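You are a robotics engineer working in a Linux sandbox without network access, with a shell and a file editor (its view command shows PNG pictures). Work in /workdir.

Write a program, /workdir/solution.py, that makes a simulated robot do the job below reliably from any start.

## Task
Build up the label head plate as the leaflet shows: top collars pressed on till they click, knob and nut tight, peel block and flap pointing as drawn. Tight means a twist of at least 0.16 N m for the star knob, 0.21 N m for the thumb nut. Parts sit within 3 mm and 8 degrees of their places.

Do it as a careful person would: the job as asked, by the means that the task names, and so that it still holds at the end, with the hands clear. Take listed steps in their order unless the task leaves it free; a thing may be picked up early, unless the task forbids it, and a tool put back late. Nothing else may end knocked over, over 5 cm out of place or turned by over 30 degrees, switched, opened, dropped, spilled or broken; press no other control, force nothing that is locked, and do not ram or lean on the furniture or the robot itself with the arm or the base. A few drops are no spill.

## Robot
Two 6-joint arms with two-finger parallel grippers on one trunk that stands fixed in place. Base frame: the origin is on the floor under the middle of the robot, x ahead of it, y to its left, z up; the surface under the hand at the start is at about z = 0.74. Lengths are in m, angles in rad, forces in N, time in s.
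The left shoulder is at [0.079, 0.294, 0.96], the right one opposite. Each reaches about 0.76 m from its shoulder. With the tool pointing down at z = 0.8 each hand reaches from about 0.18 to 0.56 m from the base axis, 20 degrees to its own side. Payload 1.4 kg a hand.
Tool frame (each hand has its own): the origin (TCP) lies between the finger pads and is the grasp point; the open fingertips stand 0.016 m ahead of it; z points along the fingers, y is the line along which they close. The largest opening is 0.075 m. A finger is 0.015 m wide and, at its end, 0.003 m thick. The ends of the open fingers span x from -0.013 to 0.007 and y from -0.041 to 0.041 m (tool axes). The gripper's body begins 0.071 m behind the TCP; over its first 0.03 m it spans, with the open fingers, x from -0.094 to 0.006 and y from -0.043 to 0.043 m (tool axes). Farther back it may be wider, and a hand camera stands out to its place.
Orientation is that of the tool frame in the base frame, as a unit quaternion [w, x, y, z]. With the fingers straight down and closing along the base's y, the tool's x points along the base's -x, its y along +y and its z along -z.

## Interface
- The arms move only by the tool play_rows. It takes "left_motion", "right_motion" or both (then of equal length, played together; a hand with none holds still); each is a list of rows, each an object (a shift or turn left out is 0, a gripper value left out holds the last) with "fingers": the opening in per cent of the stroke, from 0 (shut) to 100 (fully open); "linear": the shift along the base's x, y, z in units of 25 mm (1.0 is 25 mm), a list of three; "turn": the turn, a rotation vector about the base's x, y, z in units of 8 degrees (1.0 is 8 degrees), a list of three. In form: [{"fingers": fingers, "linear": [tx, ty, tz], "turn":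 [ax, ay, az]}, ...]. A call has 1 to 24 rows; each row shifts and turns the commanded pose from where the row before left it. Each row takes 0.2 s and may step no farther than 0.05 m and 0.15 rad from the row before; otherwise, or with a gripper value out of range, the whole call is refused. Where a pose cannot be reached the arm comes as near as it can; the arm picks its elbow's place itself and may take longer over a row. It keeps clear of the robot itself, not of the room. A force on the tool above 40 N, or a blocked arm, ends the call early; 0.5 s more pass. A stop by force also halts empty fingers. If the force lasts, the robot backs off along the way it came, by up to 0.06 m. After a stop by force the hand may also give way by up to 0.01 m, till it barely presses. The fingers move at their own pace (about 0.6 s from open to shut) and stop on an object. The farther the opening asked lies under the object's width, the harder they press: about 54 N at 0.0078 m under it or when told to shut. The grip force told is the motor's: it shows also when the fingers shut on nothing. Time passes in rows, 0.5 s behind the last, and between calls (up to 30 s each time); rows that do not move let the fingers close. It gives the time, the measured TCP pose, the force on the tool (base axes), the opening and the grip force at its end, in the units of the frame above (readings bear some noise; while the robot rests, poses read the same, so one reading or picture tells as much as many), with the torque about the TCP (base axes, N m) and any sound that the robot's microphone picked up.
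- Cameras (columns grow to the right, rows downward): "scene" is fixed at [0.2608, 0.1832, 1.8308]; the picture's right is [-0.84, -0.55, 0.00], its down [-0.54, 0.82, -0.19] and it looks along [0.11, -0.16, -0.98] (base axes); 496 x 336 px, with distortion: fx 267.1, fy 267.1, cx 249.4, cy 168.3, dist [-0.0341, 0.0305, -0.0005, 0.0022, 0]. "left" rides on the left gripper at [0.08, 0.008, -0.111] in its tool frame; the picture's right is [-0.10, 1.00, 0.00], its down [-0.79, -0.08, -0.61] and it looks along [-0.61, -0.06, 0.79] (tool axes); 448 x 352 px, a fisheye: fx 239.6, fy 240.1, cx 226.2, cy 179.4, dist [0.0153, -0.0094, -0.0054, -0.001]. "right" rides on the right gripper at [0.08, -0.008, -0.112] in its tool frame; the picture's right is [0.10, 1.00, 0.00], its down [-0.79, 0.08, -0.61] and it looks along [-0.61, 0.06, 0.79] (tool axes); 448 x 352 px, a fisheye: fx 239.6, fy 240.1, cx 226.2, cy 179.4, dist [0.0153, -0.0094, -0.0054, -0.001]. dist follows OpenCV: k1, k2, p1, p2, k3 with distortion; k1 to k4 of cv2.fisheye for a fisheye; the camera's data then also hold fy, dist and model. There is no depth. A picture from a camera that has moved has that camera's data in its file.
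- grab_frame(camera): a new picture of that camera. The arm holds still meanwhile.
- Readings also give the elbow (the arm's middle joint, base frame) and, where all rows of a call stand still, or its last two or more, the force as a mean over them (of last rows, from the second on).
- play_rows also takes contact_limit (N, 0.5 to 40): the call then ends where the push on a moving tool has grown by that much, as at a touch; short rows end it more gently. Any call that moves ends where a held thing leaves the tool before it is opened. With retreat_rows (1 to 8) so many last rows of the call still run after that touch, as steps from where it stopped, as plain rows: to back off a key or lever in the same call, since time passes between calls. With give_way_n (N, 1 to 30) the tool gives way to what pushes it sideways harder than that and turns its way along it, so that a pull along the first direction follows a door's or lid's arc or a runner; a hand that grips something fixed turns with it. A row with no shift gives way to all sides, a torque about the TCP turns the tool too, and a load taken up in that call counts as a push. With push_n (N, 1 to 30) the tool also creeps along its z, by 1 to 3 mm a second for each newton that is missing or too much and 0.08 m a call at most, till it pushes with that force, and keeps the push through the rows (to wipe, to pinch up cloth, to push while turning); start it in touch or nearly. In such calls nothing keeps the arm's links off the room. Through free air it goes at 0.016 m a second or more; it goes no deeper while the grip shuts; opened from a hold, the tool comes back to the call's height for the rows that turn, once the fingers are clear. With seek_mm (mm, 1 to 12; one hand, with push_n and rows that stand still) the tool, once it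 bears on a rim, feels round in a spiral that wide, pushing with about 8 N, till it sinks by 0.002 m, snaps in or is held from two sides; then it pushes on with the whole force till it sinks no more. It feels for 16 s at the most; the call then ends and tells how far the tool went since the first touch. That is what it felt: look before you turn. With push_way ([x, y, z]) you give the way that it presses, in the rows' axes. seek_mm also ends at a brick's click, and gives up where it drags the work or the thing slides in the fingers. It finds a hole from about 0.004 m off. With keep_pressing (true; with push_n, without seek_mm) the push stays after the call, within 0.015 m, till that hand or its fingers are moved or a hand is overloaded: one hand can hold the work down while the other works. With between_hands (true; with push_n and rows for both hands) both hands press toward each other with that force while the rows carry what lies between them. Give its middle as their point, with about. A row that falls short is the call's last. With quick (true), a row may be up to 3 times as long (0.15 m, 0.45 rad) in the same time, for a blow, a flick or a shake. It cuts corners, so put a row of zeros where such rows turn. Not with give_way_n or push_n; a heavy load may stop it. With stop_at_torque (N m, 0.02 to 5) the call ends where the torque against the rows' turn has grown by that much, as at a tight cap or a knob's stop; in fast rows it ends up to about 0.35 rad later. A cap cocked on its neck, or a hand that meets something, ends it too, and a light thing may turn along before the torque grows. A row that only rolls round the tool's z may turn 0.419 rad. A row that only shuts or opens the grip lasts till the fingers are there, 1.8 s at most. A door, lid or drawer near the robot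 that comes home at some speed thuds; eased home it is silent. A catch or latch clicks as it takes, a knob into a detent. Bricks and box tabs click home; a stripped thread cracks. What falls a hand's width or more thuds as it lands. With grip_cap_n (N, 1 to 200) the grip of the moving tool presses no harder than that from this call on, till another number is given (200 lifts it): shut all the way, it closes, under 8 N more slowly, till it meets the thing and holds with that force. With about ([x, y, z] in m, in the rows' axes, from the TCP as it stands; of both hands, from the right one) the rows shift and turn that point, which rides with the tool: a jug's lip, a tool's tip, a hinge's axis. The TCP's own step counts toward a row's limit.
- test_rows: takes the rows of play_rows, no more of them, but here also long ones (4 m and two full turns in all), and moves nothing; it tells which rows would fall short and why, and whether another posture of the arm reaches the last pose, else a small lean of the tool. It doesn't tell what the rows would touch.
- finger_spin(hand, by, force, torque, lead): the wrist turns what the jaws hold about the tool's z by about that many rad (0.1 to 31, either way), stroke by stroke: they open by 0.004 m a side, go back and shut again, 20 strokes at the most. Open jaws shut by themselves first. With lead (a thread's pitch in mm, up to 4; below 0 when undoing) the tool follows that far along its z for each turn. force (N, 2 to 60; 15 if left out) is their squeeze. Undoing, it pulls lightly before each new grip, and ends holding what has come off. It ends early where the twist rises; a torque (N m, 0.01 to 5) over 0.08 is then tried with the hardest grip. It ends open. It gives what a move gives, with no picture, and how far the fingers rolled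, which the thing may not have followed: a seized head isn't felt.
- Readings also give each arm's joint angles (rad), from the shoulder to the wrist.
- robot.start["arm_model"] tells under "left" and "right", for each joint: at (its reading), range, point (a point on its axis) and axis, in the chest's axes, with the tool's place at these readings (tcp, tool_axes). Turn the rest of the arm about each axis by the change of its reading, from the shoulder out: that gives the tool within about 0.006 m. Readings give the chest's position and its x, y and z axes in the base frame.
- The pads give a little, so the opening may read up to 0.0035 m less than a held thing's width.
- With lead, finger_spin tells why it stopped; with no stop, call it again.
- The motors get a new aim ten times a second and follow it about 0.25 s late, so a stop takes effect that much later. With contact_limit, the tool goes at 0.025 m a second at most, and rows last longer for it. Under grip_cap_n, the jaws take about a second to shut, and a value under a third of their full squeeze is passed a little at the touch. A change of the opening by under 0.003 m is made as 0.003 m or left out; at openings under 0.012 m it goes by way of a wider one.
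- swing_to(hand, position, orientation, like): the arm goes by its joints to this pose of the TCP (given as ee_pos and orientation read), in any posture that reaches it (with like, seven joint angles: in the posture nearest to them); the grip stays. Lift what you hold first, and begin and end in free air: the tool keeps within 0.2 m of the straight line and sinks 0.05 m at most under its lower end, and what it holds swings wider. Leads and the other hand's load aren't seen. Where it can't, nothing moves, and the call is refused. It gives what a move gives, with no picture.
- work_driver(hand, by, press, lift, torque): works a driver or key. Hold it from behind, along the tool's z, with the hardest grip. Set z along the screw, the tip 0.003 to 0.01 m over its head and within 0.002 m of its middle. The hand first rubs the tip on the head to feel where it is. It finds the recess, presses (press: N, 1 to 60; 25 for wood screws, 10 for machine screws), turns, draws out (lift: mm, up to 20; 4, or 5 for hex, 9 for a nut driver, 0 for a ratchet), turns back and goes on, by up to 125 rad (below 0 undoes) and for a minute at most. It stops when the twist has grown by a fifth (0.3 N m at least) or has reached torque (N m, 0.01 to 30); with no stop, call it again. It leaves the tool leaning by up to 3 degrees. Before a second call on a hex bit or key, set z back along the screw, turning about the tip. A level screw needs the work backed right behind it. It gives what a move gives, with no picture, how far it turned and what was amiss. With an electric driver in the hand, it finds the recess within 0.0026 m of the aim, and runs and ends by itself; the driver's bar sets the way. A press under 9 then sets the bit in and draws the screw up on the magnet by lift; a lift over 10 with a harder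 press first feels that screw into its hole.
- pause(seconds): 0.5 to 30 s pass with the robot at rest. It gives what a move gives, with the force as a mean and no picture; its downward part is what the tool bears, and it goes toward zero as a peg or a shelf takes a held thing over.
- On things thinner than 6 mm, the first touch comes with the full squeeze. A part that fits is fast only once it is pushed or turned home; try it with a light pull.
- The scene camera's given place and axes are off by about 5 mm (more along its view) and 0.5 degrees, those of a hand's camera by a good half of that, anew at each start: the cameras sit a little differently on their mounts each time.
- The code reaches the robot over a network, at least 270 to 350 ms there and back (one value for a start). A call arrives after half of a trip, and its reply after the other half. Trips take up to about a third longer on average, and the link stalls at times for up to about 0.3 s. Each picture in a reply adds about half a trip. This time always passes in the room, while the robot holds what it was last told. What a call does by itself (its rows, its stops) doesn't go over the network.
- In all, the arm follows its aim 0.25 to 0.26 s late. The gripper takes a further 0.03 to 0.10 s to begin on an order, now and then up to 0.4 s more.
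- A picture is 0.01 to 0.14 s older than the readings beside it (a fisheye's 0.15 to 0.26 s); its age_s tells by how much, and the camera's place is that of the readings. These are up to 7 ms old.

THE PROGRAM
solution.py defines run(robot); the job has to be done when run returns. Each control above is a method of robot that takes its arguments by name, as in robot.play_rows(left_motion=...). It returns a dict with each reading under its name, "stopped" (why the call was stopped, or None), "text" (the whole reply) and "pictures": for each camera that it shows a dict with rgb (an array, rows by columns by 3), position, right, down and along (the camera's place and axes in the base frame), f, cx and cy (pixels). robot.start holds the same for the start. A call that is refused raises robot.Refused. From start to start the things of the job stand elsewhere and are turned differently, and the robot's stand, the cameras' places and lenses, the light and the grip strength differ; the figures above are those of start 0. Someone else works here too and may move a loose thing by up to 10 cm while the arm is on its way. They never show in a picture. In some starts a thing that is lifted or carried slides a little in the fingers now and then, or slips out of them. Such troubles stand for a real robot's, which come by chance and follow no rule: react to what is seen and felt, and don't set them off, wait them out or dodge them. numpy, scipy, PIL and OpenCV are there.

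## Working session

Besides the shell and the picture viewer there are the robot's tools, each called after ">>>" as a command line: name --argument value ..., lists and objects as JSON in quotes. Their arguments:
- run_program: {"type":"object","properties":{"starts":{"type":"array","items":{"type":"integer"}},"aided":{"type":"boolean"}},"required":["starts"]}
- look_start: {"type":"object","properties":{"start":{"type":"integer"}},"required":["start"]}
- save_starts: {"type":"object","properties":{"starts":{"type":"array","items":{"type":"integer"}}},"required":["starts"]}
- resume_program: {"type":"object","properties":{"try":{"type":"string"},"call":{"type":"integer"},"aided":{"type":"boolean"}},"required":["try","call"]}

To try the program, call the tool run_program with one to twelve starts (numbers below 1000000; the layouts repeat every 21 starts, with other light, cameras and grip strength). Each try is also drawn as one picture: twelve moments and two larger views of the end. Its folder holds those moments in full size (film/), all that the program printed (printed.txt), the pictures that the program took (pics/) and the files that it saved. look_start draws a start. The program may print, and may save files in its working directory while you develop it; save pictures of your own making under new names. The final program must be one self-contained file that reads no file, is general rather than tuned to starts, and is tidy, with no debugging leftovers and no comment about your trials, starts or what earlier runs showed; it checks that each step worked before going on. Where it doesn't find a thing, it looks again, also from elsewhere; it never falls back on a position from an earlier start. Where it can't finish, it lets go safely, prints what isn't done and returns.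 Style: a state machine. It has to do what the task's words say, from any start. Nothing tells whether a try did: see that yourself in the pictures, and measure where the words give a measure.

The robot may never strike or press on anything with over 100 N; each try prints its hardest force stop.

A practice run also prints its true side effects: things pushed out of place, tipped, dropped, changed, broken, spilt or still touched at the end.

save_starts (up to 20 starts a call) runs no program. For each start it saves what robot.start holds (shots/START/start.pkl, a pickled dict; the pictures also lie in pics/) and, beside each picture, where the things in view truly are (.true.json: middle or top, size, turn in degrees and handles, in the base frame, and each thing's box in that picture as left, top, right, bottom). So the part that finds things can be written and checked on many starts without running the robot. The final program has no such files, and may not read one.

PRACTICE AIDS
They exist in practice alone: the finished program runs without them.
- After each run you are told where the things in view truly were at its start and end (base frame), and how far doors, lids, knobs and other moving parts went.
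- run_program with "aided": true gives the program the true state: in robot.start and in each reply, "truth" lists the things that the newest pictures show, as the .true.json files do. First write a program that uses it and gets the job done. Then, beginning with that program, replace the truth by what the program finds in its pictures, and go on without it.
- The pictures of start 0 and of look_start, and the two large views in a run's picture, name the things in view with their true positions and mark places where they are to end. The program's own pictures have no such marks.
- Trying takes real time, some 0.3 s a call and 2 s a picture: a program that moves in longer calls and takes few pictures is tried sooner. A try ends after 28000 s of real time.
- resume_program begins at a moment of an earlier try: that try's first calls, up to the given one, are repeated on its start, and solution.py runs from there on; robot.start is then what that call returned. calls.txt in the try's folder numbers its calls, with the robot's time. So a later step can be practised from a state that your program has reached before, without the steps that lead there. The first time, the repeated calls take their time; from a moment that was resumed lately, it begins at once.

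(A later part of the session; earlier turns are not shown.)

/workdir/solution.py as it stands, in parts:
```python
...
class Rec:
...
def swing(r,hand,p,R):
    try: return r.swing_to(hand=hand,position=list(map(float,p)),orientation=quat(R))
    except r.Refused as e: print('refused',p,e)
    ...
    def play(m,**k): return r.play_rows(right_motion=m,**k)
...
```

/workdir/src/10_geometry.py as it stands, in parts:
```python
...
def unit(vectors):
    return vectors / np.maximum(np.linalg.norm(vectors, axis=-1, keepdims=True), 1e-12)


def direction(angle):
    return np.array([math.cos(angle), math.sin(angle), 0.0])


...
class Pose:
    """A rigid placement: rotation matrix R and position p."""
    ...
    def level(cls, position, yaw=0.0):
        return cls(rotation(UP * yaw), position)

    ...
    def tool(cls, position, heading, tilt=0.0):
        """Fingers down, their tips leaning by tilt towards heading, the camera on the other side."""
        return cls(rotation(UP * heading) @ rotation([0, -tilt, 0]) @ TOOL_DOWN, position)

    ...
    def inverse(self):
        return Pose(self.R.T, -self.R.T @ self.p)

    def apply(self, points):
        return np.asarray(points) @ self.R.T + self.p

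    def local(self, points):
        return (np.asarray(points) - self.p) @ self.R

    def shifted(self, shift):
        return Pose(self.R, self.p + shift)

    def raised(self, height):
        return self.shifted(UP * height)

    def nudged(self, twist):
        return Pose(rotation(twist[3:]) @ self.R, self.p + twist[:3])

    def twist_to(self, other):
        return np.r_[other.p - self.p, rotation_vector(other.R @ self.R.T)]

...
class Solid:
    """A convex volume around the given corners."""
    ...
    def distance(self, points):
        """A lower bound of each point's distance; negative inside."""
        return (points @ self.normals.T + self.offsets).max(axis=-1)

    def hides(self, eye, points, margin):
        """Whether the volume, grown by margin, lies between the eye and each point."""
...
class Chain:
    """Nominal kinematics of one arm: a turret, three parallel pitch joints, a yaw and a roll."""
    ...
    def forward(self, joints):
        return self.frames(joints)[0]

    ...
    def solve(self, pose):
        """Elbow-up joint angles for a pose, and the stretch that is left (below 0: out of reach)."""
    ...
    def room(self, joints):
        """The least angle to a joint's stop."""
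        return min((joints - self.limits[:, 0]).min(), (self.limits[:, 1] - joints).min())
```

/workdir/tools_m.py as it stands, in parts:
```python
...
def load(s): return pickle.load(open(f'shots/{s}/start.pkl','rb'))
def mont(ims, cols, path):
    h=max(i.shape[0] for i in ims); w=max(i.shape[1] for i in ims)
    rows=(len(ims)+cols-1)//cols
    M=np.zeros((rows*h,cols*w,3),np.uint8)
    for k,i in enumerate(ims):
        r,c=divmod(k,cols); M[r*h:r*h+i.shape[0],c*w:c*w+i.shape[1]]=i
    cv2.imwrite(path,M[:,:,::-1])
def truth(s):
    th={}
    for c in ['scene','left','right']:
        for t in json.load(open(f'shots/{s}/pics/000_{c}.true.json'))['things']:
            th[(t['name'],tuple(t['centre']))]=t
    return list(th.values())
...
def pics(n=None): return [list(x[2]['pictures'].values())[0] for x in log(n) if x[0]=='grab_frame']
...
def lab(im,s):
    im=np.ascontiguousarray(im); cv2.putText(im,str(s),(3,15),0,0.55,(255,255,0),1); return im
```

```bash
cd /workdir && cat > src/20_belief.py <<'E'


# ----------------------------------------------------------------------------------------------
# Belief: one Kalman filter over the arms' calibration and the poses of all things
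# ----------------------------------------------------------------------------------------------

def spread(across, vertical, lean, yaw):
    """Standard deviations of a pose, given in mm and degrees."""
    return np.array([across * MM, across * MM, vertical * MM, lean * DEG, lean * DEG, yaw * DEG])


class Variable:
    """Six numbers of the belief: a Pose or a vector."""

    def __init__(self, value, slot):
        self.value, self.slot = value, slot

    def set(self, origin, change):
        self.value = origin.nudged(change) if isinstance(origin, Pose) else origin + change


class Belief:
    def __init__(self):
        self.variables = []
        self.covariance = np.zeros((0, 0))

    def new(self, value, sigma):
        size = len(self.covariance)
        variable = Variable(value, slice(size, size + 6))
        self.variables.append(variable)
        self.covariance = np.pad(self.covariance, (0, 6))
        self.loosen(variable, sigma)
        return variable

    def loosen(self, variable, sigma):
        self.covariance[variable.slot, variable.slot] += np.diag(np.square(sigma))

    def fade(self, variable, kept, sigma):
        """Keeps only a share of each number's past; the rest is new and unknown by sigma."""
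        self.covariance[variable.slot] *= kept[:, None]
        self.covariance[:, variable.slot] *= kept
        self.loosen(variable, sigma * np.sqrt(1 - kept ** 2))

    def reset(self, variable, value, sigma):
        variable.value = value
        self.fade(variable, np.zeros(6), sigma)

    def redefine(self, variable, function, inputs):
        """Makes the variable stand for a pose that is a function of other variables."""
        jacobian = self.jacobian(function, inputs)
        variable.value = function()
        self.covariance[variable.slot] = jacobian @ self.covariance
        self.covariance[:, variable.slot] = self.covariance @ jacobian.T

    def jacobian(self, function, inputs, step=1e-5):
        jacobian, pose = np.zeros((6, len(self.covariance))), function()
        for variable in inputs:
            origin = variable.value
            for column, change in enumerate(np.eye(6) * step, variable.slot.start):
                variable.set(origin, change)
                jacobian[:, column] = pose.twist_to(function()) / step
            variable.value = origin
        return jacobian

    def uncertainty(self, function, inputs):
        jacobian = self.jacobian(function, inputs)
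        return jacobian @ self.covariance @ jacobian.T

    def fuse(self, function, inputs, measured, information, slope=np.zeros(6)):
        """Takes in a measurement of a pose, whose cost is quadratic in the twist from `measured`."""
        origins = [variable.value for variable in self.variables]
        change = np.zeros(len(self.covariance))
        for _ in range(2):
            jacobian = self.jacobian(function, inputs)
            shared = self.covariance @ jacobian.T
            gain = shared @ np.linalg.inv(np.eye(6) + information @ jacobian @ shared)
            change = -gain @ (slope + information @ (measured.twist_to(function()) - jacobian @ change))
            for variable, origin in zip(self.variables, origins):
                variable.set(origin, change[variable.slot])
        self.covariance -= gain @ information @ shared.T
        self.covariance = (self.covariance + self.covariance.T) / 2


class Thing:
    """A rigid thing that stands free, sits on another thing or is held by an arm."""

    def __init__(self, shape, belief):
        self.shape, self.belief = shape, belief
        self.variable = belief.new(Pose.level(np.zeros(3)), np.zeros(6))
        self.parent = None
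        self.found = False

    @property
    def pose(self):
        return self.parent.pose @ self.variable.value if self.parent else self.variable.value

    @property
    def inputs(self):
        return {self.variable} | (self.parent.inputs if self.parent else set())

    def put(self, pose, sigma, parent=None):
        self.parent, self.found = parent, True
        self.belief.reset(self.variable, pose, sigma)

    def attach(self, parent):
        """Hands the thing over to another parent, right where it is."""
        if parent:
            self.belief.redefine(self.variable, lambda: parent.pose.inverse() @ self.pose,
                                 self.inputs | parent.inputs)
        else:
            self.belief.redefine(self.variable, lambda: self.pose, self.inputs)
        self.parent = parent

    def loosen(self, sigma):
        self.belief.loosen(self.variable, sigma)

    def constrain(self, pose, sigma):
        """Takes in what is known of the pose in the parent's frame; an infinite sigma leaves it open."""
        self.belief.fuse(lambda: self.variable.value, {self.variable}, pose, np.diag(1 / np.square(sigma)))
E
cat > src/30_shapes.py <<'E'


# ----------------------------------------------------------------------------------------------
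# Shapes (sizes in mm; a part's origin is under the middle of its hole, the plate's on its top face)
# ----------------------------------------------------------------------------------------------

TABLE = 0.740
TRAY_FLOOR = TABLE + 4 * MM
PLATE_TOP = TABLE + 15 * MM


def circle(diameter, x=0.0, y=0.0, sides=28):
    angles = np.arange(sides) * 2 * math.pi / sides
    return np.c_[np.cos(angles), np.sin(angles)] * diameter / 2 / math.cos(math.pi / sides) + [x, y]


def rectangle(length, width, x=0.0, y=0.0):
    return np.array([[-1, -1], [1, -1], [1, 1], [-1, 1]]) * [length / 2, width / 2] + [x, y]


def at_height(points, height):
    return np.c_[points[:, :2], np.full(len(points), height)]


def trace(corners, spacing):
    """Evenly spaced points on a counter-clockwise polygon, with their outward normals."""
    points, normals = [], []
    for start, end in zip(corners, np.roll(corners, -1, axis=0)):
        count = max(1, round(np.linalg.norm(end - start) / spacing))
        points += [start + (end - start) * (k + 0.5) / count for k in range(count)]
        normals += [np.cross(unit(end - start), UP)] * count
    return np.array(points), np.array(normals)


class Prism(Solid):
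    def __init__(self, outline, low, high, spacing=2.5):
        outline = np.asarray(outline, float) * MM
        self.low, self.high = low * MM, high * MM
        self.top = at_height(outline, self.high)
        super().__init__(np.r_[self.top, at_height(outline, self.low)])
        self.rim, self.outward = trace(self.top, spacing * MM)
        self.side_normals = np.cross(unit(np.roll(self.top, -1, axis=0) - self.top), UP)
        self.levels = np.arange(self.low + spacing * MM, self.high - spacing * MM / 2, spacing * MM)

    def rim_edges(self, chosen=slice(None)):
        return self.rim[chosen], self.outward[chosen], np.cross(UP, self.outward[chosen])

    def edges(self, eye, creases):
        """Points, outward normals and tangents of the edges that show from the eye."""
        facing = ((eye - self.rim) * self.outward).sum(axis=1) > 0
        points, normals, tangents = self.rim_edges(facing)
        found = [self.rim_edges(creases | ~facing), (at_height(points, self.low), normals, tangents)]
        front = ((eye - self.top) * self.side_normals).sum(axis=1) > 0
        for k in np.flatnonzero(front != np.roll(front, 1)):
            count = len(self.levels)
            normal = unit(self.side_normals[k] + self.side_normals[k - 1])
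            found.append((np.c_[np.tile(self.top[k, :2], (count, 1)), self.levels],
                          np.tile(normal, (count, 1)), np.tile(UP, (count, 1))))
        return found


class Shape:
    """Convex prisms with holes in their top; `period` is the turn after which it looks the same."""

    def __init__(self, name, prisms, holes=(), period=0.0, creases=True, extras=()):
        self.name, self.prisms, self.period, self.creases = name, prisms, period * DEG, creases
        self.solids = prisms + list(extras)
        self.height = max(prism.high for prism in prisms)
        self.holes = [Prism(hole, 0, self.height / MM, spacing=2) for hole in holes]
        self.corners = np.vstack([solid.corners for solid in self.solids])
        self.radius = np.linalg.norm(self.corners[:, :2], axis=1).max()

    def edges(self, eye):
        found = [edge for prism in self.prisms for edge in prism.edges(eye, self.creases)]
        found += [hole.rim_edges() for hole in self.holes]
        points, normals, tangents = (np.vstack(column) for column in zip(*found))
        hidden = np.zeros(len(points), bool)
        for solid in self.solids:
            hidden |= solid.hides(eye, points - UP * 0.4 * MM * (points[:, 2:] > 0) + normals * 0.4 * MM, -0.1 * MM) \
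                if False else solid.hides(eye, points, -0.3 * MM)
        return points[~hidden], normals[~hidden], tangents[~hidden]
E
python3 - <<'E'
import re
s=open('/workdir/src/30_shapes.py').read()
i=s.index('    def edges(self, eye):')
s=s[:i]+'''    def edges(self, eye):
        found = []
        for prism in self.prisms:
            points, normals, tangents = map(np.vstack, zip(*prism.edges(eye, self.creases)))
            shown = np.ones(len(points), bool)
            for other in self.solids:
                if other is not prism:
                    beside = at_height(points + normals * MM, 0) + UP * np.clip(
                        points[:, 2:], prism.low + MM, prism.high - MM)
                    shown &= ~other.hides(eye, points, -0.2 * MM) & (other.distance(beside) > 0)
            found.append((points[shown], normals[shown], tangents[shown]))
        found += [hole.rim_edges() for hole in self.holes]
        return tuple(map(np.vstack, zip(*found)))


POSTS = [(-118, 46), (-78, -42), (-22, 46)]
PIN, STUD, FLAP_POST, SHAFT = (-4, -44), (50, -44), (116, -44), (92, 42)
DIGITS = [(-91.2, 28.8), (-51.3, -61.1), (4.8, 27.4)]

PLATE = Shape("plate", [Prism(rectangle(300, 170), -10, 0, spacing=5)], creases=False, period=360, extras=[
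    *(Prism(circle(10, *post, sides=8), 0, 53) for post in POSTS),
    Prism(circle(8, *PIN, sides=8), 0, 25.5), Prism(circle(8, *STUD, sides=8), 0, 33),
    Prism(rectangle(8, 8, *FLAP_POST), 0, 29.5),
    Prism(rectangle(12, 12, *SHAFT), 0, 33), Prism(circle(8, *SHAFT, sides=8), 33, 53)])
FLAT_COLLAR = Shape("flat collar", [Prism(circle(36), 0, 12)], [circle(11, sides=16)])
GUIDE_ROLLER = Shape("guide roller", [Prism(circle(22.6), 0, 26)], [circle(11, sides=16)])
CLIP_COLLAR = Shape("clip-on collar", [Prism(circle(36), 0, 4.5), Prism(circle(21), 4.5, 19)])
DRIVE_ROLLER = Shape("drive roller", [Prism(circle(44), 0, 34)], [rectangle(12.4, 12.4)], period=90)
CLAMP_DISC = Shape("clamp disc", [Prism(circle(34), 0, 9)], [circle(8.6, sides=16)])
STAR_KNOB = Shape("star knob", [Prism(circle(36), 8, 19)], period=72)
PEEL_BLOCK = Shape("peel block", [Prism([(-17.2, -12), (90, -12), (90, -7), (67.5, 12), (-17.2, 12)], 0, 18)],
                   [circle(8.6, sides=16), circle(8.6, 54, sides=16)], period=360)
THUMB_NUT = Shape("thumb nut", [Prism(circle(16), 0, 5), Prism(circle(26.5), 5, 16)], [circle(8, sides=16)])
FLAP = Shape("flap", [Prism(circle(21), 0, 26), Prism(rectangle(39, 3, 29.5), 0.5, 25)],
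             [rectangle(8.5, 8.5)], period=360)

FINGER = np.array([(7, 0, 16), (7, 3, 16), (-5, 0, 16), (-5, 3, 16), (7, 25, -54), (7, 25, -70), (7, 0, -70),
                   (-60, 0, -60), (-60, 25, -60), (-20, 0, -3)]) * MM
FINGERS = [Solid(FINGER), Solid(FINGER * [1, -1, 1])]
PALM = Solid(np.array([(x, y, z) for x in (-94, 8) for y in (-62, 62) for z in (-64, -170)]) * MM)
E=0
'''.replace('E=0\n','')
open('/workdir/src/30_shapes.py','w').write(s)
E
cat > src/40_vision.py <<'E'


# ----------------------------------------------------------------------------------------------
# Vision: fitting a shape's edges to a hand camera's picture
# ----------------------------------------------------------------------------------------------

FIT_FLOOR = np.diag(np.square(spread(0.15, 0.3, 0.05, 0.05)))
PLATE_CONTRAST = np.array([-0.6, 1.35, -0.4])


def camera_pose(picture):
    axes = np.column_stack([picture["right"], picture["down"], picture["along"]])
    return Pose(Rotation.from_matrix(axes).as_matrix(), picture["position"])


class View:
    """One fisheye picture. Points are given in the camera's frame."""

    def __init__(self, arm, picture):
        self.arm = arm
        self.image = np.asarray(picture["rgb"], np.float32)
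        self.focal = np.array([picture["f"], picture["fy"]])
        self.centre = np.array([picture["cx"], picture["cy"]])
        self.warp = np.r_[1.0, picture["dist"]][::-1]

    def project(self, points):
        off_axis = np.maximum(np.hypot(points[..., 0], points[..., 1]), 1e-9)
        angle = np.minimum(np.arctan2(off_axis, points[..., 2]), 1.3)
        scale = angle * np.polyval(self.warp, angle ** 2) / off_axis
        return points[..., :2] * scale[..., None] * self.focal + self.centre

    def sample(self, pixels):
        grid = pixels.astype(np.float32).reshape(len(pixels), -1, 2)
        colours = cv2.remap(self.image, grid, None, cv2.INTER_LINEAR, borderMode=cv2.BORDER_REPLICATE)
        return colours.reshape(*pixels.shape[:-1], 3)

    def framed(self, pixels, border=4):
        size = np.array(self.image.shape[1::-1])
        inside = ((pixels > border) & (pixels < size - 1 - border)).all(axis=-1)
        return inside & (np.linalg.norm((pixels - self.centre) / self.focal, axis=-1) < 1.0)

    def shows(self, points, things=(), margin=1.5 * MM):
        """Whether each point is in the picture, with neither the hand nor the things before it."""
        shown = self.framed(self.project(points))
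        solids = self.arm.hand_solids(self.arm.mount.value.inverse())
        to_camera = self.arm.camera.inverse()
        solids += [(solid, pose) for thing in things for pose in [to_camera @ thing.pose]
                   for solid in thing.shape.solids]
        for solid, pose in solids:
            shown &= ~solid.hides(pose.local(np.zeros(3)), pose.local(points), margin)
        return shown

    def find_edges(self, pixels, normals, reach, contrast):
        """How far along its normal the likeliest edge lies from each pixel, and how strong it is."""
        steps = np.arange(-reach - 2, reach + 2.1, 0.5)
        sideways = normals[:, None, None, ::-1] * [1, -1] * np.array([-1.0, 0.0, 1.0])[:, None]
        lines = pixels[:, None, None] + normals[:, None, None] * steps[:, None, None] + sideways
        change = 2 * gaussian_filter1d(self.sample(lines).mean(axis=2), 1.5, axis=1, order=1)
        strength = np.linalg.norm(change, axis=2) / math.sqrt(3) if contrast is None else change @ contrast
        before, middle, after = strength[:, 3:-5], strength[:, 4:-4], strength[:, 5:-3]
        peaks = np.where((middle >= before) & (middle > after), np.maximum(middle, 0), 0)
        best = np.arange(len(pixels)), (np.sqrt(peaks) / (1 + (steps[4:-4] / reach) ** 2)).argmax(axis=1)
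        bend = np.minimum(before[best] - 2 * middle[best] + after[best], -1e-6)
        return steps[4:-4][best[1]] + np.clip(0.25 * (before[best] - after[best]) / bend, -0.5, 0.5), peaks[best]


class Fit:
    """The pose of a shape in the camera's frame that suits both the picture and a prior guess."""

    def __init__(self, view, shape, guess, covariance, reaches, others=()):
        self.view, self.shape, self.pose = view, shape, guess
        self.information, self.slope = np.zeros((6, 6)), np.zeros(6)
        self.count, self.share, self.quality = 0, 0.0, 0.0
        for reach in reaches:
            if not self._match(reach, others):
                self.quality = 0.0
                return
            for _ in range(3):
                self._weigh(0.12 * reach + 0.05)
                away = guess.twist_to(self.pose)
                goal = covariance @ np.linalg.solve(np.eye(6) + self.information @ covariance,
                                                    self.information @ away - self.slope)
                self.pose = guess.nudged(goal)
        misses = self._weigh(0.4)
        self.quality = np.mean(self.strong * (np.abs(misses) < 0.8))

    def _match(self, reach, others):
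        points, outward, tangents = self.shape.edges(self.pose.local(np.zeros(3)))
        shown = self.view.shows(self.pose.apply(points), others)
        self.count, self.share = shown.sum(), shown.mean()
        if self.count < 12:
            return False
        self.points = points[shown]
        pixels, beside, ahead = (self.view.project(self.pose.apply(self.points + offset * 0.1 * MM))
                                 for offset in (0, outward[shown], tangents[shown]))
        self.normals = unit(ahead - pixels)[:, ::-1] * [1, -1]
        self.normals *= np.sign(((beside - pixels) * self.normals).sum(axis=1))[:, None]
        contrast = PLATE_CONTRAST if self.shape is PLATE else None
        offsets, strength = self.view.find_edges(pixels, self.normals, reach, contrast)
        self.edges = pixels + self.normals * offsets[:, None]
        self.strong = (strength > 2.0) & self.view.framed(self.edges)
        self.trust = self.strong * strength / (strength + 4.0)
        return True

    def _weigh(self, scale):
        points = self.pose.apply(self.points)
        misses, *moved = (((self.view.project(points + shift) - self.edges) * self.normals).sum(axis=1)
                          for shift in (0, *np.eye(3) * 1e-5))
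        gradient = (np.column_stack(moved) - misses[:, None]) / 1e-5
        rows = np.c_[gradient, np.cross(points - self.pose.p, gradient)]
        weights = self.trust / (scale ** 2 + misses ** 2)
        self.information, self.slope = rows.T @ (rows * weights[:, None]), rows.T @ (misses * weights)
        return misses

    def fuse_into(self, thing):
        arm = self.view.arm
        damping = np.linalg.inv(np.eye(6) + self.information @ FIT_FLOOR)
        thing.belief.fuse(lambda: arm.camera.inverse() @ thing.pose, thing.inputs | arm.camera_inputs,
                          self.pose, damping @ self.information, damping @ self.slope)
E
cat > src/50_arm.py <<'E'


# ----------------------------------------------------------------------------------------------
# Arms: true poses in, rows out
# ----------------------------------------------------------------------------------------------

STROKE = 0.075
ROW_SHIFT, ROW_TURN = 0.025, 8 * DEG
JOINT_OFFSET = np.array([0.8, 0.8, 0.8, 3.0, 3.0, 3.0]) * DEG
JOINT_PLAY = np.array([0.1, 0.1, 0.1, 0.15, 0.15, 0.2]) * DEG
DITHER = np.array([(3, 3, 3), (-2.5, -2.5, -2.5), (2, 2, -2), (-1.5, -1.5, 1.5), (1, 1, 1),
                   (-0.5, -0.5, -0.5), (0, 0, 0)]) * MM


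class Arm:
    def __init__(self, robot, side, belief):
        self.robot, self.side, self.belief = robot, side, belief
        start = robot.start
        chest = Pose(np.array(start["chest axes"]).T, start["chest position"])
        self.chain = Chain(start["arm_model"][side], chest)
        self.offsets = belief.new(np.zeros(6), JOINT_OFFSET)
        self.play = belief.new(np.zeros(6), JOINT_PLAY)
        self.joints = self.chain.zero
        self._read(start)
        self.nominal_mount = self.reading.inverse() @ camera_pose(start["pictures"][side])
        self.mount = belief.new(self.nominal_mount, spread(3, 3, 0.3, 0.3))
        self.inputs = {self.offsets, self.play}
        self.camera_inputs = self.inputs | {self.mount}

    def _read(self, reply):
        w, x, y, z = reply[self.side + "_orientation"]
        self._take_reading(Pose(Rotation.from_quat([x, y, z, w]).as_matrix(), reply[self.side + "_ee_pos"]))
        self.gap = reply[self.side + "_finger_gap"]
        self.force = np.array(reply.get(self.side + "_mean force", reply[self.side + "_ft_force"]))
        return reply

    def _take_reading(self, reading):
        joints, _ = self.chain.solve(reading)
        kept = np.exp(-np.maximum(np.abs(joints - self.joints) / DEG - 0.15, 0.0) / 2)
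        self.play.value = self.play.value * kept
        self.belief.fade(self.play, kept, JOINT_PLAY)
        self.reading, self.joints = reading, joints

    @property
    def pose(self):
        """Where the tool truly is."""
        return self.chain.forward(self.joints + self.offsets.value + self.play.value)

    @property
    def camera(self):
        return self.pose @ self.mount.value

    def joints_for(self, pose):
        return self.chain.solve(pose)[0] - self.offsets.value - self.play.value

    def reaches(self, pose, spare=12 * MM):
        joints, stretch = self.chain.solve(pose)
        joints -= self.offsets.value
        return (stretch > spare and self.chain.room(joints) > 4 * DEG
                and self.chain.solve(self.chain.forward(joints))[1] > spare)

    def hand_solids(self, tool, gap=None):
        half = tool.R[:, 1] * (self.gap if gap is None else gap) / 2
        return [(FINGERS[0], tool.shifted(half)), (FINGERS[1], tool.shifted(-half)), (PALM, tool)]

    def look(self):
        picture = self.robot.grab_frame(camera=self.side)["pictures"][self.side]
        self._take_reading(camera_pose(picture) @ self.nominal_mount.inverse())
        return View(self, picture)

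    def call(self, control, **arguments):
        return self._read(getattr(self.robot, control)(**arguments))

    def play_twists(self, twists, gap=None, **options):
        rows = [{"linear": (twist[:3] / ROW_SHIFT).tolist(), "turn": (twist[3:] / ROW_TURN).tolist()}
                for twist in twists]
        if gap is not None:
            rows[0]["fingers"] = float(np.clip(100 * gap / STROKE, 0, 100))
        for first in range(0, len(rows), 24):
            reply = self.call("play_rows", **{self.side + "_motion": rows[first:first + 24]}, **options)
            if reply["stopped"]:
                break
        return reply

    def follow(self, poses, gap=None, **options):
        """One row to each of the true poses."""
        aims = [self.chain.forward(joints) for joints in (self.joints, *map(self.joints_for, poses))]
        return self.play_twists([a.twist_to(b) for a, b in zip(aims, aims[1:])], gap, **options)

    @staticmethod
    def line(start, goal, step=0.03):
        twist = start.twist_to(goal)
        count = math.ceil(max(np.linalg.norm(twist[:3]) / step, np.linalg.norm(twist[3:]) / 0.11, 1e-3))
        return [start.nudged(twist * (k + 1) / count) for k in range(count)]

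    def arc(self, start, goal):
        """A way by the joints that never sinks under the straight one."""
        first, last = self.chain.solve(start)[0], self.chain.solve(goal)[0]
        poses = [start]
        for share in np.linspace(0, 1, 41)[1:]:
            pose = self.chain.forward(first + (last - first) * share)
            poses.append(pose.raised(max(0.0, start.p[2] + (goal.p[2] - start.p[2]) * share - pose.p[2])))
        way = [start]
        for pose, following in zip(poses[1:], poses[2:]):
            twist = way[-1].twist_to(following)
            if np.linalg.norm(twist[:3]) > 0.04 or np.linalg.norm(twist[3:]) > 0.13:
                way.append(pose)
        return way[1:] + [goal]

    def slide(self, goal, step=0.03, gap=None, **options):
        return self.follow(self.line(self.pose, goal, step), gap, **options)

    def travel(self, goal, height, gap=None):
        """Straight up to the given height of the tool, across, and down to the goal."""
        start = self.pose
        lifted, above = (pose.raised(max(0.0, height - pose.p[2])) for pose in (start, goal))
        way = self.line(start, lifted) + self.arc(lifted, above) + self.line(above, goal)
        return self.follow(way, gap)

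    def settle(self, goal, tolerance, tries=3):
        """Comes to rest on the goal, shaking off the joints' friction."""
        for _ in range(tries):
            self.follow(self.line(self.pose, goal)[:-1] + [goal.shifted(shift) for shift in DITHER])
            if np.linalg.norm(self.pose.p - goal.p) < tolerance:
                break

    def set_gap(self, gap, **options):
        return self.play_twists([np.zeros(6)] * 2, gap, **options)
E
cat > dev/harness.py <<'E'


# ---- dev harness
import pickle
np.set_printoptions(precision=2, suppress=True, linewidth=170)
FITS = []
class Rec:
    def __init__(s, robot):
        s.r = robot; s.log = [('start', {}, robot.start)]; s.start = robot.start; s.Refused = robot.Refused; s.truth = robot.start.get('truth')
    def __getattr__(s, n):
        f = getattr(s.r, n)
        def g(**k):
            r = f(**k); s.log.append((n, k, r)); return r
        return g
    def save(s):
        pickle.dump(s.log, open('log.pkl', 'wb')); pickle.dump(FITS, open('fits.pkl', 'wb'))
_fuse = Fit.fuse_into
def _logged(self, thing):
    px = self.view.project(self.pose.apply(self.points))
    FITS.append((len(self.view.arm.robot.log) - 1, self.shape.name, px, self.edges, self.strong, self.quality))
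    _fuse(self, thing)
Fit.fuse_into = _logged
if 'run' in globals(): main = run
def run(robot):
    r = Rec(robot)
    try: main(r)
    finally: r.save()
E
cat > build.sh <<'E'
#!/bin/sh
# build.sh final | dev | exp FILE | lib
cd /workdir
case $1 in
 final) cat src/*.py > solution.py;;
 dev) cat src/*.py dev/harness.py $2 > solution.py;;
 lib) cat src/*.py > tmp/sol.py;;
esac
E
chmod +x build.sh
cat > dev/e_survey.py <<'E'
def main(r):
    B=Belief(); arms={s:Arm(r,s,B) for s in('left','right')}
    def park(a):
        sg=1 if a.side=='left' else -1
        a.travel(Pose.tool(a.chain.base*[1,1,0]+direction(sg*65*DEG)*0.28+UP*0.98,sg*65*DEG),0.98)
    park(arms['left'])
    for side in('right','left'):
        a=arms[side]; sg=1 if side=='left' else -1
        for az,rad,z,tilt in [(30,.28,.93,-20),(30,.42,.93,0),(0,.44,.93,0),(0,.28,.93,-20),(-30,.28,.93,-20),(-30,.44,.93,0),(-55,.44,.93,0),(-60,.30,.93,-20)]:
            g=Pose.tool(a.chain.base*[1,1,0]+direction(sg*az*DEG)*rad+UP*z,sg*az*DEG,tilt*DEG)
            if not a.reaches(g): print('unreach',side,az,rad); continue
            rep=a.travel(g,0.9); v=a.look()
            if rep['stopped'] or np.linalg.norm(a.pose.p-g.p)>0.01: print(side,az,rad,rep['stopped'],(a.pose.p-g.p)*1000)
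        park(a)
E
./build.sh dev dev/e_survey.py; python3 -c "import solution"
```

```text
(no output)
```

>>> run_program --starts '[0]' --aided true

```text
start 0: the program ran to its end; ended at 13 s after 7 calls; force stops 0; side effects: none; picture: runs/011_start0/film.png
truly, at the start (base frame, m): label head plate middle [0.523, 0.032, 0.774], turned -94.0 degrees; flat collar middle [0.472, 0.449, 0.75], turned -114.0 degrees; guide roller middle [0.534, 0.421, 0.757], turned -114.0 degrees; flat collar middle [0.445, 0.388, 0.75], turned -114.0 degrees; guide roller middle [0.507, 0.36, 0.757], turned -114.0 degrees; flat collar middle [0.418, 0.328, 0.75], turned -114.0 degrees; guide roller middle [0.48, 0.3, 0.757], turned -114.0 degrees; drive roller middle [0.523, -0.222, 0.761], turned -99.0 degrees; clamp disc middle [0.513, -0.287, 0.748], turned -99.0 degrees; peel block middle [0.585, -0.268, 0.753], turned -99.0 degrees; wipe-down flap middle [0.651, -0.269, 0.757], turned -99.0 degrees; clip-on collar middle [0.596, 0.392, 0.753], turned -24.0 degrees; clip-on collar middle [0.569, 0.332, 0.753], turned -24.0 degrees; clip-on collar middle [0.542, 0.272, 0.753], turned -24.0 degrees; star knob middle [0.503, -0.348, 0.753], turned -9.0 degrees; thumb nut middle [0.632, -0.373, 0.752], turned -9.0 degrees
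truly, at the end (base frame, m): label head plate middle [0.523, 0.032, 0.774], turned -94.0 degrees; flat collar middle [0.472, 0.449, 0.75], turned -114.0 degrees; guide roller middle [0.534, 0.421, 0.757], turned -114.0 degrees; flat collar middle [0.445, 0.388, 0.75], turned -114.0 degrees; guide roller middle [0.507, 0.36, 0.757], turned -114.0 degrees; flat collar middle [0.418, 0.328, 0.75], turned -114.0 degrees; guide roller middle [0.48, 0.3, 0.757], turned -114.0 degrees; drive roller middle [0.523, -0.222, 0.761], turned -99.0 degrees; clamp disc middle [0.513, -0.287, 0.748], turned -99.0 degrees; peel block middle [0.585, -0.268, 0.753], turned -99.0 degrees; wipe-down flap middle [0.651, -0.269, 0.757], turned -99.0 degrees; clip-on collar middle [0.596, 0.392, 0.753], turned -24.0 degrees; clip-on collar middle [0.569, 0.332, 0.753], turned -24.0 degrees; clip-on collar middle [0.542, 0.272, 0.753], turned -24.0 degrees; star knob middle [0.503, -0.348, 0.753], turned -9.0 degrees; thumb nut middle [0.632, -0.373, 0.752], turned -9.0 degrees
unreach right 30 0.28
unreach right 0 0.44
unreach right 0 0.28
unreach right -30 0.28
unreach right -30 0.44
unreach right -55 0.44
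unreach right -60 0.3
unreach left 30 0.28
unreach left 0 0.44
unreach left 0 0.28
unreach left -30 0.28
unreach left -30 0.44
unreach left -55 0.44
unreach left -60 0.3
```

```bash
cd /workdir && ./build.sh lib && cat > dev/lib.py <<'E'
import sys; sys.path[:0]=['/workdir','/workdir/tmp']
import os; os.system('/workdir/build.sh lib')
from sol import *
import tools_m as M, pickle, glob, time
np.set_printoptions(precision=2, suppress=True, linewidth=170)
class Fake:
    def __init__(s,start): s.start=start
E
python3 - <<'E'
exec(open('dev/lib.py').read())
a=Arm(Fake(M.load(0)),'right',Belief())
for tilt in(-30,-20,-10,0,10,20,30,40,50):
    o=[]
    for z in(.755,.82,.86,.9,.95,1.0):
        rs=[r for r in np.arange(.1,.8,.005) if a.reaches(Pose.tool([.06+r,-.3,z],0,tilt*DEG))]
        o.append('%.3f-%.3f'%(min(rs),max(rs)) if rs else '    --     ')
    print(tilt,o)
for roll in(0,45,90,110):
    rs=[r for r in np.arange(.1,.8,.005) if a.reaches(Pose.tool([.06+r,-.3,.82],roll*DEG,0))]; print(roll,min(rs),max(rs))
E
```

```text
-30 ['0.100-0.345', '0.100-0.315', '0.100-0.285', '0.100-0.235', '    --     ', '    --     ']
-20 ['0.100-0.400', '0.100-0.375', '0.100-0.345', '0.100-0.310', '0.100-0.210', '    --     ']
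-10 ['0.100-0.435', '0.100-0.430', '0.100-0.410', '0.100-0.380', '0.100-0.315', '    --     ']
0 ['0.100-0.475', '0.100-0.470', '0.100-0.460', '0.100-0.445', '0.100-0.400', '0.135-0.320']
10 ['0.115-0.520', '0.100-0.510', '0.100-0.500', '0.100-0.485', '0.100-0.465', '0.100-0.420']
20 ['0.160-0.560', '0.100-0.555', '0.100-0.545', '0.100-0.530', '0.100-0.505', '0.100-0.475']
30 ['0.205-0.605', '0.155-0.595', '0.100-0.585', '0.100-0.575', '0.100-0.555', '0.100-0.525']
40 ['0.245-0.645', '0.215-0.635', '0.120-0.630', '0.100-0.620', '0.100-0.600', '0.100-0.575']
50 ['0.280-0.675', '0.270-0.675', '0.230-0.670', '0.145-0.660', '0.120-0.645', '0.100-0.625']
0 0.1 0.4700000000000003
45 0.1 0.4800000000000003
90 0.1 0.5100000000000003
110 0.1 0.5250000000000004
```

```bash
cd /workdir && cat > dev/e_survey.py <<'E'
def main(r):
    B=Belief(); arms={s:Arm(r,s,B) for s in('left','right')}
    def park(a):
        sg=1 if a.side=='left' else -1
        a.travel(Pose.tool(a.chain.base*[1,1,0]+direction(sg*65*DEG)*0.28+UP*0.96,sg*65*DEG),0.96)
    park(arms['left'])
    for side in('right','left'):
        a=arms[side]; sg=1 if side=='left' else -1
        for az,rad,z,tilt in [(25,.26,.9,-15),(25,.43,.92,5),(0,.47,.92,12),(0,.32,.92,-5),(-30,.26,.9,-15),(-25,.46,.92,10),(-48,.46,.92,10),(-50,.34,.92,-3)]:
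            g=Pose.tool(a.chain.base*[1,1,0]+direction(sg*az*DEG)*rad+UP*z,sg*az*DEG,tilt*DEG)
            if not a.reaches(g): print('unreach',side,az,rad); continue
            rep=a.travel(g,0.9); v=a.look()
            if rep['stopped'] or np.linalg.norm(a.pose.p-g.p)>0.01: print(side,az,rad,rep['stopped'],(a.pose.p-g.p)*1000)
        park(a)
E
./build.sh dev dev/e_survey.py; python3 -c "import solution"
```

```text
(no output)
```

>>> run_program --starts '[0]' --aided true

```text
start 0: the program ran to its end; ended at 59 s after 35 calls; force stops 0; side effects: none; picture: runs/012_start0/film.png
truly, at the start (base frame, m): label head plate middle [0.523, 0.032, 0.774], turned -94.0 degrees; flat collar middle [0.472, 0.449, 0.75], turned -114.0 degrees; guide roller middle [0.534, 0.421, 0.757], turned -114.0 degrees; flat collar middle [0.445, 0.388, 0.75], turned -114.0 degrees; guide roller middle [0.507, 0.36, 0.757], turned -114.0 degrees; flat collar middle [0.418, 0.328, 0.75], turned -114.0 degrees; guide roller middle [0.48, 0.3, 0.757], turned -114.0 degrees; drive roller middle [0.523, -0.222, 0.761], turned -99.0 degrees; clamp disc middle [0.513, -0.287, 0.748], turned -99.0 degrees; peel block middle [0.585, -0.268, 0.753], turned -99.0 degrees; wipe-down flap middle [0.651, -0.269, 0.757], turned -99.0 degrees; clip-on collar middle [0.596, 0.392, 0.753], turned -24.0 degrees; clip-on collar middle [0.569, 0.332, 0.753], turned -24.0 degrees; clip-on collar middle [0.542, 0.272, 0.753], turned -24.0 degrees; star knob middle [0.503, -0.348, 0.753], turned -9.0 degrees; thumb nut middle [0.632, -0.373, 0.752], turned -9.0 degrees
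truly, at the end (base frame, m): label head plate middle [0.523, 0.032, 0.774], turned -94.0 degrees; flat collar middle [0.472, 0.449, 0.75], turned -114.0 degrees; guide roller middle [0.534, 0.421, 0.757], turned -114.0 degrees; flat collar middle [0.445, 0.388, 0.75], turned -114.0 degrees; guide roller middle [0.507, 0.36, 0.757], turned -114.0 degrees; flat collar middle [0.418, 0.328, 0.75], turned -114.0 degrees; guide roller middle [0.48, 0.3, 0.757], turned -114.0 degrees; drive roller middle [0.523, -0.222, 0.761], turned -99.0 degrees; clamp disc middle [0.513, -0.287, 0.748], turned -99.0 degrees; peel block middle [0.585, -0.268, 0.753], turned -99.0 degrees; wipe-down flap middle [0.651, -0.269, 0.757], turned -99.0 degrees; clip-on collar middle [0.596, 0.392, 0.753], turned -24.0 degrees; clip-on collar middle [0.569, 0.332, 0.753], turned -24.0 degrees; clip-on collar middle [0.542, 0.272, 0.753], turned -24.0 degrees; star knob middle [0.503, -0.348, 0.753], turned -9.0 degrees; thumb nut middle [0.632, -0.373, 0.752], turned -9.0 degrees
```

```bash
cd /workdir && python3 -c "
from tools_m import *
P=pics(); mont([lab(p['rgb'],i) for i,p in enumerate(P)],4,'tmp/a.png')
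"
```

```text
(no output)
```

View /workdir/tmp/a.png

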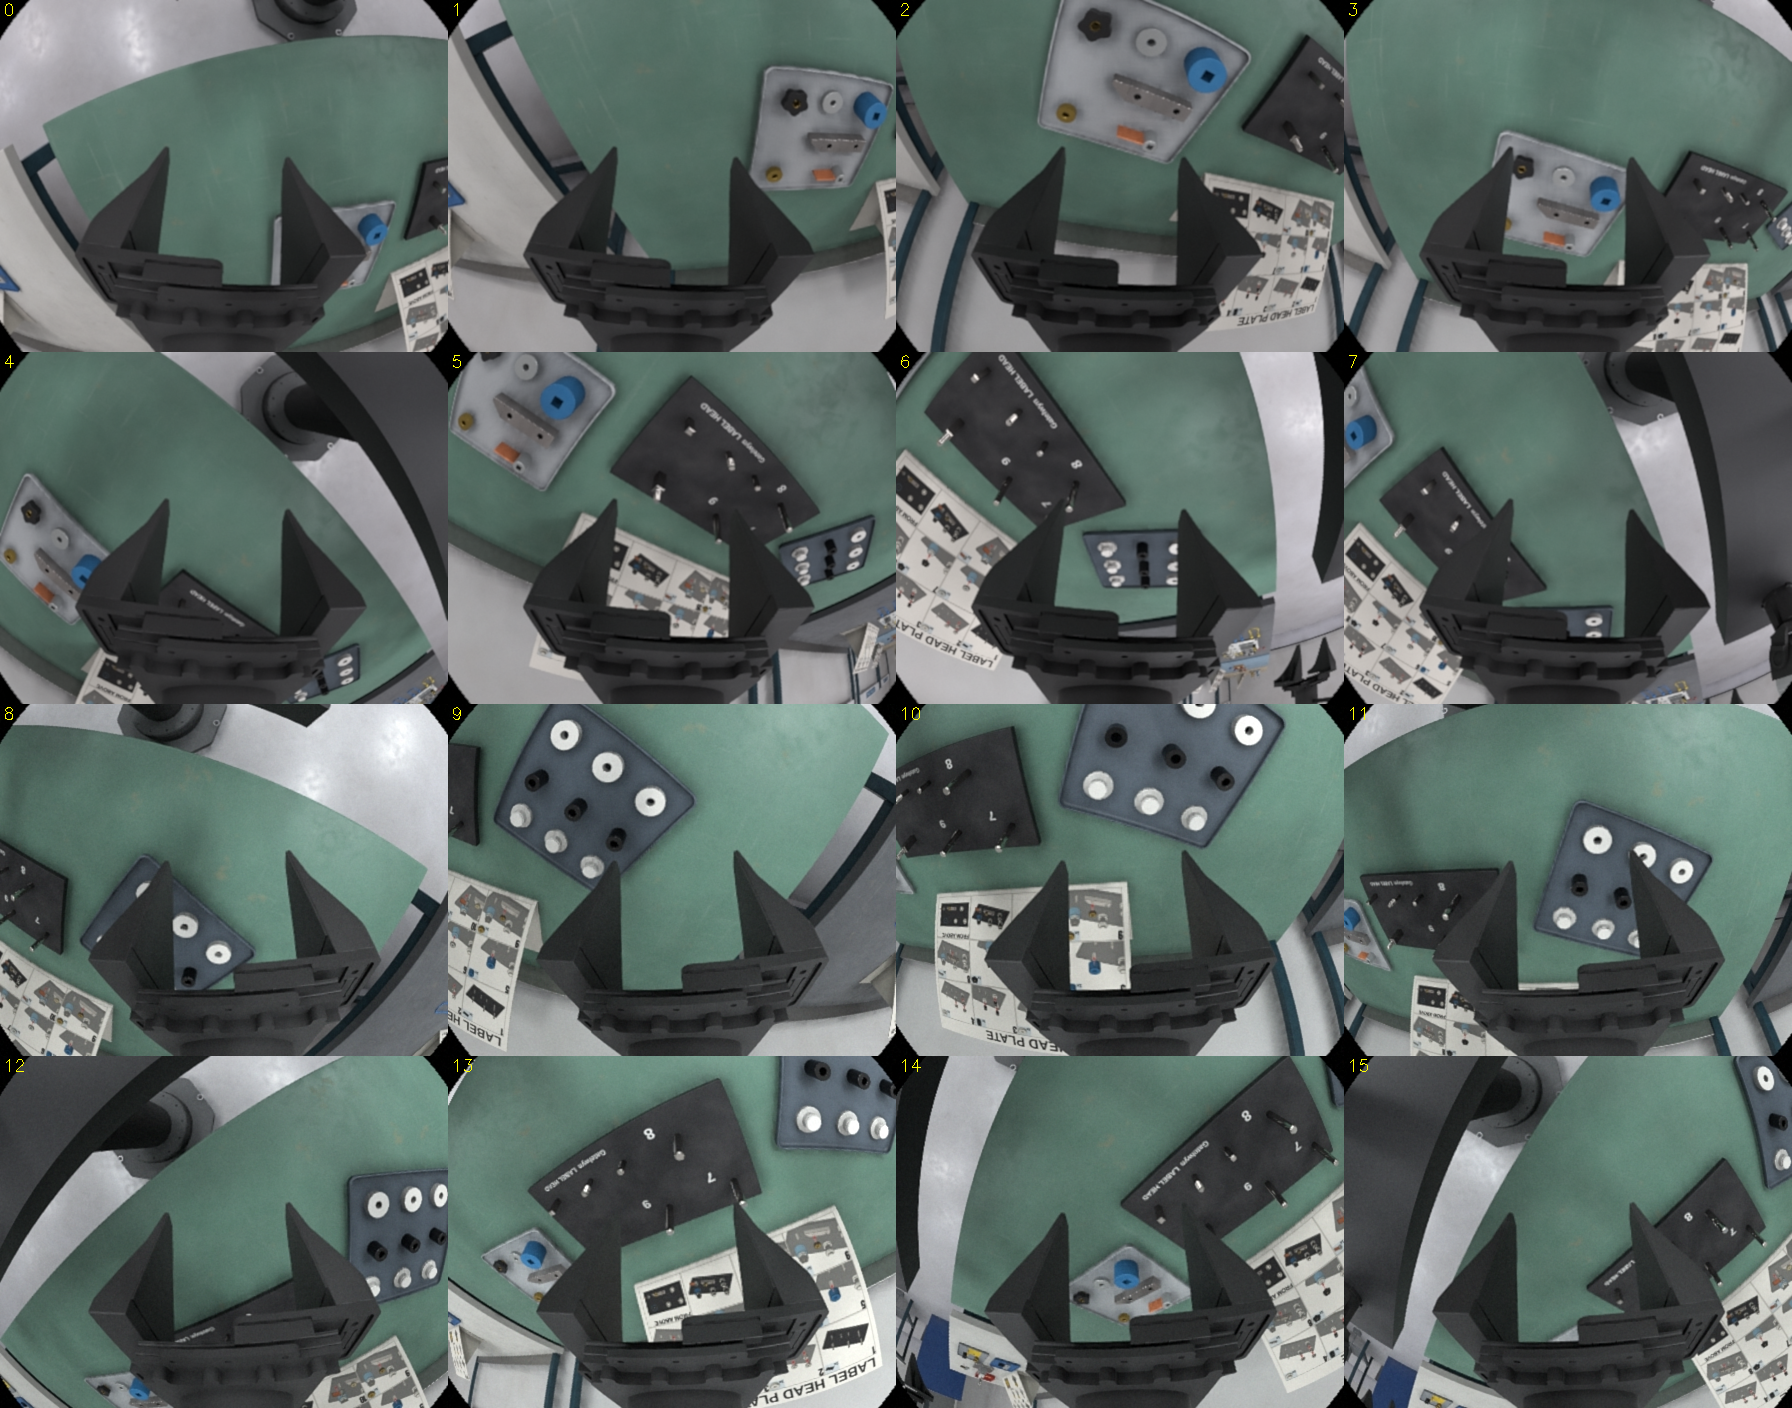

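```bash
cd /workdir && cat >> src/40_vision.py <<'E'


def fit_thing(view, thing, others=(), slack=None):
    """Fits a thing where it is believed to be, searching as widely as that belief is unsure."""
    def relative():
        return view.arm.camera.inverse() @ thing.pose

    guess = relative()
    covariance = thing.belief.uncertainty(relative, thing.inputs | view.arm.camera_inputs)
    if slack is not None:
        axes = np.kron(np.eye(2), view.arm.camera.R.T)
        covariance += axes @ np.diag(np.square(slack)) @ axes.T
    shift, turn = (math.sqrt(np.trace(block)) for block in (covariance[:3, :3], covariance[3:, 3:]))
    blur = (shift + turn * thing.shape.radius / 2) / np.linalg.norm(guess.p) * view.focal[0]
    reaches = [reach for reach in (30, 20, 12, 7, 4) if reach < 2.5 * blur] + [2.5, 2]
    return Fit(view, thing.shape, guess, covariance, reaches, others)
E
cat >> dev/lib.py <<'E'
SH={'label head plate':PLATE,'flat collar':FLAT_COLLAR,'guide roller':GUIDE_ROLLER,'clip-on collar':CLIP_COLLAR,'drive roller':DRIVE_ROLLER,'clamp disc':CLAMP_DISC,'star knob':STAR_KNOB,'peel block':PEEL_BLOCK,'thumb nut':THUMB_NUT,'wipe-down flap':FLAP}
def tpose(t):
    sh=SH[t['name']]; y=t['yaw']*DEG; c=np.array(t['centre'],float); c[2]=PLATE_TOP if sh is PLATE else t['foot_top_z'][0]
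    c-=direction(y)*{FLAP:.0193,PEEL_BLOCK:.0363}.get(sh,0)
    return Pose.level(c,y)
def setview(arm,rep):
    pic=rep['pictures'][arm.side]; arm._take_reading(camera_pose(pic)@arm.nominal_mount.inverse()); return View(arm,pic)
def overlay(rgb,items,z=3,box=None):
    im=M.up(M.gam(rgb,0.7),z).copy()
    for px,ed,st in items:
        for p,e,s in zip(px,ed,st):
            cv2.circle(im,tuple(((p+.5)*z*16-8).astype(int)),12,(255,0,0),-1,shift=4)
            if s: cv2.circle(im,tuple(((e+.5)*z*16-8).astype(int)),10,(0,255,0),-1,shift=4)
    if box is not None: x,y,w=[int(v*z) for v in box]; im=np.pad(im,((w,w),(w,w),(0,0)))[y:y+2*w,x:x+2*w]
    return im
def fitpx(f): return f.view.project(f.pose.apply(f.points)),f.edges,f.strong
E
python3 - <<'E'
exec(open('dev/lib.py').read())
L=M.log(12); B=Belief(); r=Fake(L[0][2]); arms={s:Arm(r,s,B) for s in('left','right')}
things=[]
for t in M.truth(0):
    if t['name'] in SH:
        th=Thing(SH[t['name']],B); th.put(tpose(t),spread(5,1,.1,3) if th.shape is PLATE else spread(3,1,.1,5)); th.t=tpose(t); things.append(th)
plate=[t for t in things if t.shape is PLATE][0]
ims=[]
for n,k,rep in L:
    if n!='grab_frame': continue
    a=arms[k['camera']]; v=setview(a,rep); t0=time.time()
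    f=fit_thing(v,plate); items=[]
    s='%s n%d q%.2f'%(a.side,f.count,f.quality)
    if f.quality>0.6 and f.count>50: f.fuse_into(plate)
    if f.count>=12: items.append(fitpx(f))
    for th in things:
        if th is plate or np.sqrt(B.covariance[a.offsets.slot,a.offsets.slot].diagonal()).max()>1.5*DEG: continue
        f=fit_thing(v,th,[o for o in things if o is not th and np.linalg.norm(o.pose.p-th.pose.p)<.1])
        if f.share>.5:
            s+=' %s:%.2f'%(th.shape.name[:5],f.quality); items.append(fitpx(f))
            if f.quality>.6: f.fuse_into(th)
    print(s,'t%.2f'%(time.time()-t0)); ims.append(overlay(rep['pictures'][a.side]['rgb'],items,2))
for a in arms.values(): print(a.offsets.value/DEG,np.sqrt(B.covariance[a.offsets.slot,a.offsets.slot].diagonal())/DEG,a.nominal_mount.twist_to(a.mount.value)*[1e3,1e3,1e3,57,57,57])
for th in things: print(th.shape.name,th.t.twist_to(th.pose)*[1e3,1e3,1e3,57,57,57])
M.mont([ims[i] for i in(5,7,13,14)],2,'tmp/a.png')
E
```

```text
right n67 q1.00 drive:0.97 t0.15
right n0 q0.00 drive:0.99 clamp:0.92 peel :0.79 flap:0.79 star :0.45 thumb:0.97 t0.21
right n97 q0.58 drive:0.13 clamp:0.26 peel :0.33 flap:0.28 star :0.38 thumb:0.38 t0.15
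right n128 q0.85 drive:0.22 clamp:0.18 peel :0.65 flap:0.42 clip-:0.65 star :0.42 t0.17
right n33 q0.67 clamp:0.21 peel :0.63 flap:0.41 star :0.27 thumb:0.28 t0.14
right n157 q0.63 flat :0.73 guide:0.57 flat :0.80 guide:0.62 flat :0.88 guide:0.72 drive:0.23 clamp:0.22 peel :0.60 flap:0.42 clip-:0.70 clip-:0.76 clip-:0.37 thumb:0.33 t0.27
right n156 q0.62 flat :0.74 guide:0.67 flat :0.81 guide:0.72 guide:0.68 clip-:0.69 clip-:0.83 clip-:0.26 t0.21
right n130 q0.53 drive:0.23 t0.10
left n97 q0.99 flat :0.81 flat :0.89 t0.17
left n48 q0.65 flat :0.69 guide:0.89 flat :0.78 guide:0.82 flat :0.88 guide:0.87 clip-:0.80 clip-:0.72 clip-:0.72 t0.25
left n130 q0.70 flat :0.08 guide:0.30 guide:0.31 guide:0.24 clip-:0.30 clip-:0.28 clip-:0.26 t0.16
left n98 q0.70 guide:0.21 flat :0.14 guide:0.29 drive:0.33 peel :0.54 flap:0.36 clip-:0.30 clip-:0.22 t0.16
left n4 q0.00 flat :0.22 guide:0.12 flat :0.24 guide:0.15 clip-:0.34 clip-:0.35 t0.15
left n158 q0.61 guide:0.23 drive:0.29 clamp:0.40 clip-:0.34 clip-:0.25 clip-:0.11 star :0.50 t0.15
left n117 q0.77 drive:0.23 clamp:0.29 t0.14
left n104 q0.54 t0.11
[ 0.04  0.61 -0.83  2.7  -0.61  0.1 ] [0.14 0.3  0.58 0.57 0.33 0.35] [-9.03 -0.04 -2.79  0.03  0.2  -0.02]
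[ 1.17 -1.38 -0.06 -1.72  0.29 -4.77] [0.16 0.28 0.57 0.57 0.33 0.34] [ 8.99 -4.12  1.12 -0.01 -0.16 -0.01]
plate [ 2.54  6.27  0.72 -0.19  0.28  0.2 ]
flat collar [ 1.31  4.18  0.29  0.05 -0.05 -0.64]
guide roller [ 2.23  3.8  -0.18 -0.   -0.01  6.02]
flat collar [ 1.37  4.79 -0.02  0.03 -0.02 -0.82]
guide roller [ 2.54  4.17  0.1  -0.   -0.02 -4.42]
flat collar [ 0.94  3.97  0.2   0.02 -0.01 -0.9 ]
guide roller [ 2.34  3.35 -0.43 -0.01 -0.01  5.7 ]
drive roller [ 6.24  8.1  -0.63  0.02 -0.03 -0.15]
clamp disc [ 4.5   6.24 -0.39  0.01 -0.    1.08]
peel block [ 4.74  6.27 -0.74 -0.07 -0.19  0.09]
flap [ 3.74  4.46  0.46 -0.   -0.02  1.49]
clip-on collar [ 3.8   4.04 -1.26  0.01 -0.02  0.16]
clip-on collar [ 3.65  2.88 -1.4   0.02 -0.04  2.25]
clip-on collar [ 0.9   4.53  2.24 -0.01 -0.03 -0.22]
star knob [0. 0. 0. 0. 0. 0.]
thumb nut [ 4.03  4.1  -0.15 -0.    0.    0.21]
```

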